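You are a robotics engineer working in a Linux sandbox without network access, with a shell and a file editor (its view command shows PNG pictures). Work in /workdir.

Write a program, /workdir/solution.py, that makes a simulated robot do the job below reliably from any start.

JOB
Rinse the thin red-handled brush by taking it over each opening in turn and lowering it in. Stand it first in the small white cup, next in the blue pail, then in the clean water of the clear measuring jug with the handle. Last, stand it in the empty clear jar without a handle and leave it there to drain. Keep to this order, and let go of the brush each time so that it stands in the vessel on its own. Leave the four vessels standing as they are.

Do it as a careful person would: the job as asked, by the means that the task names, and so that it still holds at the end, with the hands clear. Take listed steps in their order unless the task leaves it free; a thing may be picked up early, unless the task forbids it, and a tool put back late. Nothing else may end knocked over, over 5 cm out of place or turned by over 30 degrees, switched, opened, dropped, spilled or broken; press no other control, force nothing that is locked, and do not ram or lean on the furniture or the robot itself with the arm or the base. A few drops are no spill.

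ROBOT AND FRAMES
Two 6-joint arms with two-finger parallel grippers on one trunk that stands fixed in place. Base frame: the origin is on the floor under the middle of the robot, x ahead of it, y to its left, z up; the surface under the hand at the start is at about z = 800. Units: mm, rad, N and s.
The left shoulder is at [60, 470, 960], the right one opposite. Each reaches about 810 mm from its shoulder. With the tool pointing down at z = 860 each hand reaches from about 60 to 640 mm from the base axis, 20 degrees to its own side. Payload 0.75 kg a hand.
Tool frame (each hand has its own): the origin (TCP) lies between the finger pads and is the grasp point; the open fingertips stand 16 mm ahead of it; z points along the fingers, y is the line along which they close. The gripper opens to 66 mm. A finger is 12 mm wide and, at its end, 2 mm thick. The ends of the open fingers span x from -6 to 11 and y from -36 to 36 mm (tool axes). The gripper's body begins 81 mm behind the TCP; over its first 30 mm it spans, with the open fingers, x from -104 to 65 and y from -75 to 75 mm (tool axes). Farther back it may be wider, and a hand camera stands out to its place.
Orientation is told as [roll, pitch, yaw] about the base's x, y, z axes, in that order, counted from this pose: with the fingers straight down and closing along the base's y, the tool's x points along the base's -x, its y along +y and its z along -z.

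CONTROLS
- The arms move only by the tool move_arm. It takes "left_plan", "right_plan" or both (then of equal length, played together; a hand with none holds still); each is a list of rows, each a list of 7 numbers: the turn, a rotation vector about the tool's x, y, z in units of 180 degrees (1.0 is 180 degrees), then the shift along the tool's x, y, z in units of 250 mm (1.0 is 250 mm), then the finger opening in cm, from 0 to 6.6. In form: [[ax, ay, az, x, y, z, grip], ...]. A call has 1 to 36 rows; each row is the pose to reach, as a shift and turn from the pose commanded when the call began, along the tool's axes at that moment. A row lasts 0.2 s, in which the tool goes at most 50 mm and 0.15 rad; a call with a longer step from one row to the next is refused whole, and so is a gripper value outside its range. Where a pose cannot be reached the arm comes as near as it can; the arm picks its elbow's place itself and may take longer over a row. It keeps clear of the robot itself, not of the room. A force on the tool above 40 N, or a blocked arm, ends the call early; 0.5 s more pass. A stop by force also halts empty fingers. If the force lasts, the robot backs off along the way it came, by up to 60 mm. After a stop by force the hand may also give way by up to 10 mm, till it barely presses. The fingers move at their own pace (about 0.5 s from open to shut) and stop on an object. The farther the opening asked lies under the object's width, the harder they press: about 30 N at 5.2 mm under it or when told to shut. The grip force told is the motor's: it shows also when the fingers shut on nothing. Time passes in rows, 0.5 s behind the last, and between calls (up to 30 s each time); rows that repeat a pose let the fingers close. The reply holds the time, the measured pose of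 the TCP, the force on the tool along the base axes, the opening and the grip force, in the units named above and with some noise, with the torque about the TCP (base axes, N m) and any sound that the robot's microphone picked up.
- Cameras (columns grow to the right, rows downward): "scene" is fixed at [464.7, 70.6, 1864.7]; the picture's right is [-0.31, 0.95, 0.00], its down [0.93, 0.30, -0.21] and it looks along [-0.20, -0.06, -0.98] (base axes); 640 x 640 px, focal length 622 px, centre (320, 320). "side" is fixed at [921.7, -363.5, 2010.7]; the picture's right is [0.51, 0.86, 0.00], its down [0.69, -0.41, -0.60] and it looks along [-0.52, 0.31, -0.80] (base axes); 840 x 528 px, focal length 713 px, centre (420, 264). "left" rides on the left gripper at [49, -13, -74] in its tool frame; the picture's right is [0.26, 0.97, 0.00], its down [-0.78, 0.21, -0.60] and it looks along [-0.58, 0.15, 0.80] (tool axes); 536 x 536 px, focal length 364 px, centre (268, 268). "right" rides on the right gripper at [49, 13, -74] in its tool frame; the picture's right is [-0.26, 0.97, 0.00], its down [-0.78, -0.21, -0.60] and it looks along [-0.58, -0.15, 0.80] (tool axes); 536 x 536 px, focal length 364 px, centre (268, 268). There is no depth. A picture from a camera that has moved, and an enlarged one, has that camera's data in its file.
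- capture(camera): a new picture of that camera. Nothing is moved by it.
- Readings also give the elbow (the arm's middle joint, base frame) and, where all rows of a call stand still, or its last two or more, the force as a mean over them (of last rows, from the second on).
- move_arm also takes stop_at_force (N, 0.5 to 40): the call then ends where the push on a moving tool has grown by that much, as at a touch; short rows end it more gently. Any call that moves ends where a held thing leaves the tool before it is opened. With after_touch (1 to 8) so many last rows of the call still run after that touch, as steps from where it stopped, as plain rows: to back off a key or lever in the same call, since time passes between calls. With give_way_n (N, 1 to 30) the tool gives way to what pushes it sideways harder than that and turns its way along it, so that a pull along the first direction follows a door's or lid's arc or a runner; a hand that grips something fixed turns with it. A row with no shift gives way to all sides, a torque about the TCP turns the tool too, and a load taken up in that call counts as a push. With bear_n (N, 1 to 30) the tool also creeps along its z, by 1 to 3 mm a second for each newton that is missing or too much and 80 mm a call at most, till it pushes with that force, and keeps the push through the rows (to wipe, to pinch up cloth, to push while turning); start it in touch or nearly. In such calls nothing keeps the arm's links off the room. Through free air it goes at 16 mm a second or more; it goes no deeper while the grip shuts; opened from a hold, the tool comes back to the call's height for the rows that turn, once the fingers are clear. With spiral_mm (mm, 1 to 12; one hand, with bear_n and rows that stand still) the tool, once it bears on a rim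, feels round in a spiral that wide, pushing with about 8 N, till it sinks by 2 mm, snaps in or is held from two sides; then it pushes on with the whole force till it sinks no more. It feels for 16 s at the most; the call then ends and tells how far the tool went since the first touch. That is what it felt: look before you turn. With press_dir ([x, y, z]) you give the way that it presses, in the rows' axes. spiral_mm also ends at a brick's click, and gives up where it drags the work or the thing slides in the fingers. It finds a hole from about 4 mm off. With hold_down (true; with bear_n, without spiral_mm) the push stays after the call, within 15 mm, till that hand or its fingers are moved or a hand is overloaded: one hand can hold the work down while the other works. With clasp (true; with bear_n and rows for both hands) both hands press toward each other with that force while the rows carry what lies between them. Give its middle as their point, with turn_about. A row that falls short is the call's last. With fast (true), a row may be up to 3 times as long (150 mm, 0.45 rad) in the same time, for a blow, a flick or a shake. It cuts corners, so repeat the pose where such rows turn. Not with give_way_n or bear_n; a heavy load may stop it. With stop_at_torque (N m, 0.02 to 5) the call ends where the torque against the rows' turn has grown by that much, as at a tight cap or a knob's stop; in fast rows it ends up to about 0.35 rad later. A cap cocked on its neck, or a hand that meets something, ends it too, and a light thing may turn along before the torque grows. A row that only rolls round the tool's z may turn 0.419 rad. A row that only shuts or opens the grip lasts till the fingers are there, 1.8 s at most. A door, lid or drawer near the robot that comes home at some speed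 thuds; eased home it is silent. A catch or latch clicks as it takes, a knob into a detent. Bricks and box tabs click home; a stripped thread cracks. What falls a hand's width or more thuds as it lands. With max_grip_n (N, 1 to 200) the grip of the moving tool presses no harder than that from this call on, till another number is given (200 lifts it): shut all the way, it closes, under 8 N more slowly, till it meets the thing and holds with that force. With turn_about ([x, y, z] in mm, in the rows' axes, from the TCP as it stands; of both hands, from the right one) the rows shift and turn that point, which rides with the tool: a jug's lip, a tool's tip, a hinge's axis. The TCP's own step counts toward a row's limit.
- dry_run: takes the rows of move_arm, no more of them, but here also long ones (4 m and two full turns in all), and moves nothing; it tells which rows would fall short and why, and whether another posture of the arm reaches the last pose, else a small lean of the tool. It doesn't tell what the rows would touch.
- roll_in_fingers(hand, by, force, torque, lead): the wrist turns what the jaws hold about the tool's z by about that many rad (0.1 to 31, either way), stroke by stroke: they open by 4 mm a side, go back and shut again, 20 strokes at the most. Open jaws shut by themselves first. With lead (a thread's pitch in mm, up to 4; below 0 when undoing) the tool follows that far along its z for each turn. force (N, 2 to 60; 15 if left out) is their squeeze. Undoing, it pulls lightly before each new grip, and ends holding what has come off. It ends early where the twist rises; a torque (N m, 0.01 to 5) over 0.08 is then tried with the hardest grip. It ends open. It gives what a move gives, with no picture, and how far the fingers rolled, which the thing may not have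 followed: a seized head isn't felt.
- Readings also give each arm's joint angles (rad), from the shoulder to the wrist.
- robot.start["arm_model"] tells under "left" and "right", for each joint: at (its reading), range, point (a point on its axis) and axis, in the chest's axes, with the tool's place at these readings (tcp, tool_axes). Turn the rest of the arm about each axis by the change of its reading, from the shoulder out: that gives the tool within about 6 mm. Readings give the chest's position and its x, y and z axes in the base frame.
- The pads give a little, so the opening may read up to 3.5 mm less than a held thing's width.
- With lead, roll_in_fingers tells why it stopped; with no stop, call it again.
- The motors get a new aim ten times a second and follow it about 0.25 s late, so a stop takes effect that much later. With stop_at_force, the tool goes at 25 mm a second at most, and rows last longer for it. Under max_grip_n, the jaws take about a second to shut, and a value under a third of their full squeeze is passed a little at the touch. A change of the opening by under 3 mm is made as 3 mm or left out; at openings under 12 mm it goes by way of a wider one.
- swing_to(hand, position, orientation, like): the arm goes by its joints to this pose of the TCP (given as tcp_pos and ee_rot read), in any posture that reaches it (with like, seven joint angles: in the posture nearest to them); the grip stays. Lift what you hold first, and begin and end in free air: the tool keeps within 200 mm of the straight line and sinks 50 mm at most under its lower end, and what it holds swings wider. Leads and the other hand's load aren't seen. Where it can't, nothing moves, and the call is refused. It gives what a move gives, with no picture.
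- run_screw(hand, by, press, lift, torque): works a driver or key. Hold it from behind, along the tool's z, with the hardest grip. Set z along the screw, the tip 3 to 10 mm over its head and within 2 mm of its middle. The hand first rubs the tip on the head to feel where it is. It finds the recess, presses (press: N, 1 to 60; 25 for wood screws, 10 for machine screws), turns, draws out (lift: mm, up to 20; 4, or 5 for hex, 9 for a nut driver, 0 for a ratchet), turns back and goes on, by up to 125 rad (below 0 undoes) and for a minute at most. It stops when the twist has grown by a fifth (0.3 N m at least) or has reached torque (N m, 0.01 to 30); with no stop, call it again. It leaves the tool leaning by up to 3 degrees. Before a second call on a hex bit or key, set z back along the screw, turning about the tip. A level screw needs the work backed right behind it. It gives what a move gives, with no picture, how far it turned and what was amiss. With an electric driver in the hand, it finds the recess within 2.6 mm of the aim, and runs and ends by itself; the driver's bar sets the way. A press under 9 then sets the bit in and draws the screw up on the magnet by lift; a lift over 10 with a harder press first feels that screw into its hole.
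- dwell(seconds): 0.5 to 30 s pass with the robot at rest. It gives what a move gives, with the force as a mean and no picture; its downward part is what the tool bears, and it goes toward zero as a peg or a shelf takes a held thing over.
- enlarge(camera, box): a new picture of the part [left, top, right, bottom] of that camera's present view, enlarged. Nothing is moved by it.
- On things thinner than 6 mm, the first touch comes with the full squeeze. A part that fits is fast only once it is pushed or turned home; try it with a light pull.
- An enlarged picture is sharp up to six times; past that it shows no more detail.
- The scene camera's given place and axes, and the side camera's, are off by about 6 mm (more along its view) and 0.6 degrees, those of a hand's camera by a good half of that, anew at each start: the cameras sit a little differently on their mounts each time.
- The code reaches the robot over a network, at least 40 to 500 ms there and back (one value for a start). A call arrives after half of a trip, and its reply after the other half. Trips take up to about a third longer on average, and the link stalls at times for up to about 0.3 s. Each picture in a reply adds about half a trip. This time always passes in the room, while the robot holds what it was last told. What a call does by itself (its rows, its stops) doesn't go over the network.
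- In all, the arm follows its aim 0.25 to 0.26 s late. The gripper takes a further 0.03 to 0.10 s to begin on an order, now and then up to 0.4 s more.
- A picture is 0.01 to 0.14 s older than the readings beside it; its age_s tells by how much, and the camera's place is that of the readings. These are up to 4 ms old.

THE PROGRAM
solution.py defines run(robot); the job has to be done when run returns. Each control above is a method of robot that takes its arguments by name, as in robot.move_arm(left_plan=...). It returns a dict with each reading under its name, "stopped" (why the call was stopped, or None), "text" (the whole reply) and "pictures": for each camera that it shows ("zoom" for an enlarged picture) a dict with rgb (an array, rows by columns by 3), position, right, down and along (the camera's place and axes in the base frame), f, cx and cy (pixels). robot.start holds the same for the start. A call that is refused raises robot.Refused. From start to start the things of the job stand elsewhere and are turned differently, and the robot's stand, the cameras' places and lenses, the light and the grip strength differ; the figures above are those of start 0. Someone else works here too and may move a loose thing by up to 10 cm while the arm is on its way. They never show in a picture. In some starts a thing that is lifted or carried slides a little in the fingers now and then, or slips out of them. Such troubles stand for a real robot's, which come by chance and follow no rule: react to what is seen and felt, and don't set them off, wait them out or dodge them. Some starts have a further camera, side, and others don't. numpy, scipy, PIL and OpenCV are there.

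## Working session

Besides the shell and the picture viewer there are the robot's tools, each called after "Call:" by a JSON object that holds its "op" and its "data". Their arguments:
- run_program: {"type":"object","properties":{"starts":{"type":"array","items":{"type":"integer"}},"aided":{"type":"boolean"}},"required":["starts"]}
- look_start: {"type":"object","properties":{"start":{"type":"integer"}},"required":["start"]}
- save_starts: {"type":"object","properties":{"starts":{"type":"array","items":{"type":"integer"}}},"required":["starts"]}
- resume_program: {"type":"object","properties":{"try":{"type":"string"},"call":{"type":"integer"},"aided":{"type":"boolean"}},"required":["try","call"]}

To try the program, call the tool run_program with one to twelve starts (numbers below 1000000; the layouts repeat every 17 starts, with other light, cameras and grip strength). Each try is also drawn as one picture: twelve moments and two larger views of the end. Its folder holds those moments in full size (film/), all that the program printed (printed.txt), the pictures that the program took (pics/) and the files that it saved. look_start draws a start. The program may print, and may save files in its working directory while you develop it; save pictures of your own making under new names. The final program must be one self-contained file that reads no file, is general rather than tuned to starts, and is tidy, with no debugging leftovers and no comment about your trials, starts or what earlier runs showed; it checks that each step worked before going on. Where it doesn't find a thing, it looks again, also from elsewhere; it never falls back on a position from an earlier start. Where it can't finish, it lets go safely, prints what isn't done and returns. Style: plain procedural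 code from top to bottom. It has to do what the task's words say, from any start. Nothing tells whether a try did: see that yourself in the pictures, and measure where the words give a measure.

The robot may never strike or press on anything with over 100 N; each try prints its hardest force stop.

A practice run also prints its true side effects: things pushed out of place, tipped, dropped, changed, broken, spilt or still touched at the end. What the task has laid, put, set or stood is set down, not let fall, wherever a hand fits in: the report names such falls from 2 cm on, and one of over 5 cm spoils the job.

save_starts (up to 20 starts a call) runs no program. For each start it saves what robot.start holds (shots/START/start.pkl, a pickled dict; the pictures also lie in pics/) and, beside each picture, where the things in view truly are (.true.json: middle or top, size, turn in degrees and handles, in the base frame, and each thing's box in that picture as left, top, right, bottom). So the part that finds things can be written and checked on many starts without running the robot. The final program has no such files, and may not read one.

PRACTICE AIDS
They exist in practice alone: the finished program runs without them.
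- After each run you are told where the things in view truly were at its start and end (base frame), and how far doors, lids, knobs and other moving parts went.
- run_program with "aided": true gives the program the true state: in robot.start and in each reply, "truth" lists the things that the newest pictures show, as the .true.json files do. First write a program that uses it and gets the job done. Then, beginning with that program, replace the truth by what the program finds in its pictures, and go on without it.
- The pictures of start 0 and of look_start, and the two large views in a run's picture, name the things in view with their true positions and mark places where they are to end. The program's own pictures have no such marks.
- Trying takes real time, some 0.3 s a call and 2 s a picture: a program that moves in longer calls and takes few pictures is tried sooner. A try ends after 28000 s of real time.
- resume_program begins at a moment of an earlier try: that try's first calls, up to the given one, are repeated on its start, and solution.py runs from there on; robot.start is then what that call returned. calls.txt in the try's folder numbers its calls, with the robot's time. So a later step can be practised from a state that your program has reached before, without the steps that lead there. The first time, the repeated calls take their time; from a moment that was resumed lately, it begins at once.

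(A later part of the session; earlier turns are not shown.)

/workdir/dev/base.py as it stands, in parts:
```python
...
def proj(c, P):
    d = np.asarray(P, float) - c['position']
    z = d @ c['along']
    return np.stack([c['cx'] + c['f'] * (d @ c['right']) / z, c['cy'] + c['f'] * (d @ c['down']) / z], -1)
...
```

Call:
{"op": "run_program", "data": {"starts": [0,3,8], "aided": true}}

```text
start 0: the program ran to its end; ended at 66 s after 55 calls; force stops 0; side effects: none; picture: runs/003_start0/film.png
truly, at the start (base frame, mm): red round brush middle [350.0, -220.0, 805.0], turned 90.0 degrees; mixing cup middle [434.0, -233.0, 836.0], turned 59.0 degrees; water pail middle [468.0, -50.0, 856.0], turned 90.0 degrees; measuring jug middle [480.0, 165.0, 872.0], turned 90.0 degrees; clear water jar middle [310.0, 169.0, 885.0], turned 101.0 degrees; pail's wire loop middle [372.0, -55.0, 898.0], turned to -0.0 degrees (shut 0.0, open 85.0)
truly, at the end (base frame, mm): red round brush middle [350.0, -220.0, 805.0], turned 90.0 degrees; mixing cup middle [434.0, -233.0, 836.0], turned 59.0 degrees; water pail middle [468.0, -50.0, 856.0], turned 90.0 degrees; measuring jug middle [480.0, 165.0, 872.0], turned 90.0 degrees; clear water jar middle [310.0, 169.0, 885.0], turned 101.0 degrees
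truly, parts that move: pail's wire loop turns from 0 (shut) to 85 (open) degrees: -0 at the start, -0 to -0 on the way, -0 at the end
  0.    1.84  0.77  1.43  0.33] [0.145, -0.098, 0.0, 1.859, 0.759, 1.428, 0.326] [-14.1, -1.7, -7.2] None
right 27.9 [ 0.6 -0.5 -8. ] [-0.3  1.1 -0.2] [ 0.92  0.59  0.    0.67 -0.5   1.86 -1.7 ] [0.911, 0.6, 0.0, 0.682, -0.49, 1.857, -1.696] [-17.3, -23.7, -13.8] None
right 29.9 [  3.3   2.3 -10.7] [-1.4  1.6  0.6] [ 0.59 -0.03  0.    1.5   0.03  1.55 -0.43] [0.592, 0.002, 0.0, 1.497, 0.023, 1.553, -0.442] [12.7, 9.7, 7.2] None
right 31.5 [-0.6  0.1 -6.6] [-0.8  0.7 -0.2] [ 0.22  0.37  0.    1.    0.35  1.95 -0.74] [0.225, 0.377, 0.0, 1.012, 0.34, 1.944, -0.74] [-21.0, -4.6, -12.4] None
left 36.2 [ 0.6  2.2 -0.7] [ 0.6 -0.1 -0.2] [ 0.77 -0.28  0.    2.03  0.47  0.79  0.96] [0.766, -0.283, 0.0, 2.028, 0.463, 0.798, 0.956] [0.2, 0.2, 6.9] None
left 39.1 [-1.8 -0.6 -6.1] [0.2 0.6 0.2] [ 0.58  0.12  0.    1.34  0.1   1.34 -1.57] [0.586, 0.119, 0.0, 1.351, 0.101, 1.34, -1.564] [-13.8, 8.3, -9.0] None
left 42.3 [ 0.7  0.5 -6. ] [ 0.9  0.3 -0.3] [ 1.37  0.47  0.    0.85 -0.38  1.81  1.39] [1.363, 0.478, 0.0, 0.864, -0.38, 1.805, 1.388] [-3.8, 23.0, -10.6] None
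left 44.5 [ -0.3  -3.6 -17.3] [ 2.5  1.  -0.1] [ 1.21 -0.01  0.    1.73 -0.48  0.82  2.81] [1.211, 0.024, 0.0, 1.721, -0.478, 0.831, 2.798] [4.7, -15.9, 3.5] None
left 48.2 [ 1.6 -2.8 -8.1] [1.  1.1 0.1] [ 0.81 -0.44  0.    2.09 -0.21  0.87 -0.86] [0.815, -0.414, 0.0, 2.087, -0.216, 0.876, -0.85] [6.5, -7.8, 1.0] None
left 50.9 [-0.3  2.6 -5.9] [ 0.6  0.3 -0. ] [ 1.1  -0.23  0.    1.83 -0.08  1.03  1.27] [1.1, -0.234, 0.0, 1.852, -0.082, 1.025, 1.262] [-5.2, 10.2, -7.8] None
left 53.3 [-1.2 -0.2 -5.9] [0.6 0.5 0.1] [ 0.7   0.29  0.    1.08  0.06  1.67 -0.67] [0.7, 0.297, 0.0, 1.094, 0.059, 1.669, -0.668] [-14.2, 10.6, -10.5] None
left 54.7 [  3.9  -2.9 -14.5] [ 1.4  1.6 -0.5] [ 0.59  0.07  0.    1.36  0.2   1.56 -0.5 ] [0.595, 0.105, 0.0, 1.361, 0.199, 1.56, -0.504] [14.4, -10.6, 8.2] None
left 57.2 [ 0.   0.7 -6.8] [0.4 0.7 0.3] [ 1.01  0.18  0.    1.16 -0.35  1.28 -2.46] [1.012, 0.182, 0.0, 1.178, -0.349, 1.278, -2.45] [-1.7, 3.4, 0.7] None
left 60.1 [ 0.  -1.4 -1.6] [ 0.2  0.  -0.3] [0.84 0.19 0.   1.29 0.05 1.53 0.16] [0.845, 0.192, 0.0, 1.283, 0.047, 1.529, 0.159] [-1.5, -0.5, 3.2] None
left 61.9 [  1.7  -2.5 -14.7] [1.5 1.8 0.3] [ 0.66  0.16  0.    1.31  0.09  1.49 -0.83] [0.66, 0.194, 0.0, 1.302, 0.084, 1.497, -0.82] [10.4, -8.7, 4.7] None
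left 63.3 [  2.1  -1.6 -16.7] [ 1.4  1.9 -0. ] [ 0.46  0.11  0.    1.46  0.29  1.34 -1.31] [0.466, 0.148, 0.0, 1.461, 0.284, 1.339, -1.307] [16.1, -7.9, 3.6] None

start 3: the program ran to its end; ended at 70 s after 55 calls; force stops 0; side effects: none; picture: runs/003_start3/film.png
truly, at the start (base frame, mm): red round brush middle [350.0, -170.0, 805.0], turned 90.0 degrees; mixing cup middle [427.0, -288.0, 836.0], turned 154.0 degrees; water pail middle [468.0, 0.0, 856.0], turned 90.0 degrees; measuring jug middle [418.0, 301.0, 872.0], turned -33.0 degrees; clear water jar middle [330.0, 120.0, 885.0], turned 90.0 degrees; pail's wire loop middle [372.0, -5.0, 898.0], turned to -0.0 degrees (shut 0.0, open 85.0)
truly, at the end (base frame, mm): red round brush middle [350.0, -170.0, 805.0], turned 90.0 degrees; mixing cup middle [427.0, -288.0, 836.0], turned 154.0 degrees; water pail middle [468.0, 0.0, 856.0], turned 90.0 degrees; measuring jug middle [418.0, 301.0, 872.0], turned -33.0 degrees; clear water jar middle [330.0, 120.0, 885.0], turned 90.0 degrees; hair dryer cord middle [434.0, -725.0, 807.0]
truly, parts that move: pail's wire loop turns from 0 (shut) to 85 (open) degrees: -0 at the start, -0 to -0 on the way, -0 at the end
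 0.7   0.07  0.    1.38  0.01  1.57 -0.32] [0.693, 0.075, 0.0, 1.389, 0.019, 1.567, -0.319] [-11.2, -10.4, -9.9] None
right 27.9 [-0.6  0.1 -6. ] [-0.8  0.6 -0.1] [ 0.32  0.43  0.    0.9   0.37  1.95 -0.63] [0.33, 0.44, 0.0, 0.909, 0.36, 1.948, -0.627] [-21.8, -6.8, -10.9] None
right 30.9 [  2.3   2.4 -17.9] [-2.2  1.3 -0. ] [ 1.07  0.09  0.    1.47 -0.13  1.25  1.67] [1.072, 0.129, 0.0, 1.471, -0.129, 1.253, 1.665] [9.3, 16.1, 5.4] None
right 33.2 [-0.8  0.5 -7. ] [-0.9  0.3  0.3] [ 0.96  0.64  0.    0.56 -0.02  1.79  1.93] [0.962, 0.644, 0.0, 0.583, -0.023, 1.784, 1.923] [-16.2, -23.5, -13.4] None
left 39.1 [ 2.  -1.3 -9.2] [1.7 1.  0.3] [ 1.01 -0.38  0.    1.96 -0.03  1.04  1.16] [1.011, -0.349, 0.0, 1.958, -0.035, 1.051, 1.162] [8.2, -10.0, 6.0] None
left 41.9 [-1.9  0.3 -4.9] [0.6 0.5 0.3] [ 0.6   0.17  0.    1.25  0.07  1.63 -0.77] [0.607, 0.176, 0.0, 1.262, 0.066, 1.627, -0.759] [-15.3, 10.0, -9.4] None
left 43.5 [  4.   -2.5 -13.5] [ 1.3  1.7 -0.3] [ 0.47 -0.02  0.    1.47  0.22  1.56 -0.62] [0.478, 0.017, 0.0, 1.468, 0.211, 1.567, -0.618] [14.2, -7.7, 7.5] None
left 46.2 [-0.5  2.2 -7.3] [0.5 1.  0.4] [ 0.94  0.03  0.    1.36 -0.32  1.21 -2.51] [0.937, 0.028, 0.0, 1.379, -0.316, 1.213, -2.505] [-8.2, 10.3, -7.0] None
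left 49.5 [-0.1 -0.3 -1.4] [ 0.2  0.2 -0.4] [0.75 0.06 0.   1.45 0.06 1.49 0.07] [0.754, 0.065, 0.0, 1.452, 0.063, 1.496, 0.065] [-4.4, 2.6, 0.4] None
left 51.5 [-2.   0.5 -5.4] [0.7 0.9 0.2] [ 0.55  0.06  0.    1.44  0.11  1.47 -0.93] [0.555, 0.063, 0.0, 1.445, 0.101, 1.473, -0.929] [-11.3, 5.0, -6.3] None
left 53.2 [ 0.6 -0.4 -6. ] [ 0.8  1.  -0.2] [ 0.34  0.05  0.    1.54  0.32  1.36 -1.44] [0.346, 0.063, 0.0, 1.539, 0.309, 1.363, -1.431] [5.9, -1.6, 4.2] None
left 56.2 [ 0.6  0.9 -5.4] [ 0.4  0.4 -0.3] [0.88 0.29 0.   0.96 0.06 1.86 0.75] [0.874, 0.291, 0.0, 0.981, 0.059, 1.85, 0.738] [-12.7, 16.1, -13.3] None
left 59.1 [-0.6  0.4 -5.8] [0.4 0.9 0.3] [ 0.96  0.36  0.    0.9  -0.44  1.75 -1.43] [0.955, 0.368, 0.0, 0.913, -0.428, 1.756, -1.431] [-6.4, 9.0, -4.4] None
left 61.2 [  3.7  -6.6 -20.1] [2.  1.7 0.4] [ 0.9   0.18  0.    1.05 -0.27  1.45 -2.53] [0.906, 0.22, 0.0, 1.045, -0.271, 1.456, -2.52] [13.3, -18.6, 12.9] None
left 64.8 [ 1.5 -1.8 -5.2] [ 0.4  0.2 -0.4] [0.84 0.2  0.   1.17 0.05 1.71 0.51] [0.836, 0.216, 0.0, 1.173, 0.052, 1.705, 0.506] [4.0, -5.7, 7.0] None
left 66.6 [  1.8  -3.8 -11.3] [1.2 1.7 0.3] [ 0.77 -0.12  0.    1.64  0.01  1.4  -0.06] [0.771, -0.089, 0.0, 1.632, 0.012, 1.403, -0.056] [11.2, -12.0, 5.3] None

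start 8: the program ran to its end; ended at 60 s after 55 calls; force stops 0; side effects: none; picture: runs/003_start8/film.png
truly, at the start (base frame, mm): red round brush middle [350.0, -170.0, 805.0], turned 90.0 degrees; mixing cup middle [442.0, -247.0, 836.0], turned -141.0 degrees; water pail middle [468.0, 0.0, 856.0], turned 90.0 degrees; measuring jug middle [430.0, 281.0, 872.0], turned 170.0 degrees; clear water jar middle [330.0, 120.0, 885.0], turned 90.0 degrees; pail's wire loop middle [372.0, -5.0, 898.0], turned to -0.0 degrees (shut 0.0, open 85.0)
truly, at the end (base frame, mm): red round brush middle [350.0, -170.0, 805.0], turned 90.0 degrees; mixing cup middle [442.0, -247.0, 836.0], turned -141.0 degrees; water pail middle [468.0, 0.0, 856.0], turned 90.0 degrees; measuring jug middle [430.0, 281.0, 872.0], turned 170.0 degrees; clear water jar middle [330.0, 120.0, 885.0], turned 90.0 degrees; hair dryer cord middle [434.0, -725.0, 807.0]
truly, parts that move: pail's wire loop turns from 0 (shut) to 85 (open) degrees: -0 at the start, -0 to -0 on the way, -0 at the end
8 -0.2] [ 0.7   0.07  0.    1.38  0.01  1.57 -0.32] [0.695, 0.07, 0.0, 1.398, 0.021, 1.56, -0.323] [-12.1, -11.3, -10.8] None
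right 24.1 [-0.6  0.3 -6.5] [-0.8  0.6 -0.1] [ 0.32  0.43  0.    0.9   0.37  1.95 -0.63] [0.33, 0.438, 0.0, 0.915, 0.36, 1.944, -0.627] [-23.0, -7.5, -12.3] None
right 26.8 [  2.3   2.5 -17.1] [-2.   1.4 -0.1] [ 1.07  0.09  0.    1.47 -0.13  1.25  1.67] [1.072, 0.129, 0.0, 1.47, -0.127, 1.255, 1.667] [9.6, 17.5, 6.4] None
right 28.8 [-0.8  0.4 -7.6] [-0.7  0.6  0.4] [ 0.96  0.64  0.    0.56 -0.02  1.79  1.93] [0.96, 0.644, 0.0, 0.583, -0.019, 1.784, 1.923] [-18.4, -25.8, -15.1] None
left 34.0 [ 2.8 -0.3 -7.4] [1.5 0.8 0.1] [ 1.01 -0.38  0.    1.96 -0.03  1.04  1.16] [1.004, -0.351, 0.0, 1.957, -0.028, 1.052, 1.152] [7.3, -9.4, 6.6] None
left 36.4 [-1.8  0.1 -5.5] [0.7 0.7 0.1] [ 0.6   0.17  0.    1.25  0.07  1.63 -0.77] [0.607, 0.18, 0.0, 1.26, 0.066, 1.63, -0.763] [-15.6, 9.8, -10.9] None
left 37.6 [  4.2  -2.1 -12.1] [ 1.4  1.8 -0.5] [ 0.47 -0.02  0.    1.47  0.22  1.56 -0.62] [0.478, 0.017, 0.0, 1.461, 0.213, 1.574, -0.621] [14.6, -7.8, 8.6] None
left 40.0 [-0.7  2.7 -8. ] [0.6 1.3 0.3] [ 0.94  0.03  0.    1.36 -0.32  1.21 -2.51] [0.935, 0.028, 0.0, 1.379, -0.311, 1.216, -2.512] [-9.0, 12.0, -8.3] None
left 42.9 [ 0.6 -1.5 -0.3] [ 0.2 -0.2 -0.4] [0.75 0.06 0.   1.45 0.06 1.49 0.07] [0.756, 0.066, 0.0, 1.447, 0.059, 1.492, 0.065] [0.5, -0.5, 3.6] None
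left 44.6 [-1.7  0.1 -7. ] [0.8 1.  0.2] [ 0.55  0.06  0.    1.44  0.11  1.47 -0.93] [0.557, 0.066, 0.0, 1.447, 0.101, 1.471, -0.929] [-3.3, 2.2, -1.9] None
left 46.0 [ 0.4 -0.5 -6.6] [ 0.9  1.2 -0.1] [ 0.34  0.05  0.    1.54  0.32  1.36 -1.44] [0.347, 0.066, 0.0, 1.538, 0.309, 1.367, -1.428] [8.3, -2.1, 6.4] None
left 48.5 [ 0.5  0.7 -5.9] [0.3 0.6 0.1] [0.88 0.29 0.   0.96 0.06 1.86 0.75] [0.873, 0.291, 0.0, 0.983, 0.063, 1.85, 0.745] [-12.5, 16.2, -15.1] None
left 51.1 [ 0.2  0.7 -6.4] [0.4 0.9 0.3] [ 0.96  0.36  0.    0.9  -0.44  1.75 -1.43] [0.953, 0.368, 0.0, 0.913, -0.431, 1.754, -1.431] [-4.6, 7.5, -2.7] None
left 52.9 [  3.8  -6.3 -18.7] [2.  1.7 0.2] [ 0.9   0.18  0.    1.05 -0.27  1.45 -2.53] [0.904, 0.218, 0.0, 1.042, -0.267, 1.457, -2.527] [13.6, -18.4, 12.9] None
left 56.1 [ 0.8 -1.6 -2.3] [ 0.2 -0.  -0.2] [0.84 0.2  0.   1.17 0.05 1.71 0.51] [0.838, 0.209, 0.0, 1.173, 0.049, 1.705, 0.511] [1.2, -2.1, 3.7] None
left 57.6 [  1.4  -3.2 -10.4] [1.5 1.6 0.1] [ 0.77 -0.12  0.    1.64  0.01  1.4  -0.06] [0.773, -0.091, 0.0, 1.63, 0.009, 1.407, -0.056] [10.2, -11.5, 7.1] None
```

```bash
cd /workdir; cat > dev/prof2.py <<'E'
import sys; sys.path.insert(0,'dev')
from base import *
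import cv2
from scipy.ndimage import map_coordinates, gaussian_filter
L=dict(pickle.load(open('runs/002_start0/log.pkl','rb')))
V={'mixing cup':(434,-233,871,35,(1.05,3.92),(-2.84,-3.83)),'water pail':(470,-50,912,87,(.72,3.63),(-2.6,-4.11)),'measuring jug':(480,150,945,60,(.45,3.09),(-3.11,-3.69)),'clear water jar':(310,169,970,49,(0,2.63),(-5.6,-4.73))}
C={'mixing cup':[(71,32.6),(71,35.5),(35,27.5),(0,25)],'water pail':[(112,87.2),(112,81.3),(52,74.8),(0,72)],'measuring jug':[(145,60),(31,49.5),(0,51)],'clear water jar':[(170,49),(170,44.5),(0,46)]}
th=np.linspace(0,2*np.pi,90,endpoint=False)
W=np.zeros((1600,1600*1,3),np.uint8); tiles=[]
for name,(x,y,z,r,o1,o2) in V.items():
    for cam,o in (('scene',o1),('side',o2)):
        c=L[cam+' '+name]['pictures']['zoom']; im=c['rgb'].copy()
        im=cv2.resize(im,None,fx=1.25,fy=1.25,interpolation=cv2.INTER_CUBIC)
        for zz,rr in C[name]:
            zz=zz+800
            u=proj(c,np.stack([x+o[0]+rr*np.cos(th),y+o[1]+rr*np.sin(th),zz+0*th],1))*1.25
            for p in u: cv2.circle(im,(int(p[0]),int(p[1])),1,(255,0,0),-1)
        if cam=='side': im=im[:,225:825]
        else: im=im[70:730,70:730]
        tiles.append(im)
W=np.vstack([np.hstack(tiles[:4]),np.hstack(tiles[4:])])
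cv2.imwrite('dev/a.png',W[...,::-1])
E
python3 dev/prof2.py
```

```text
(no output)
```

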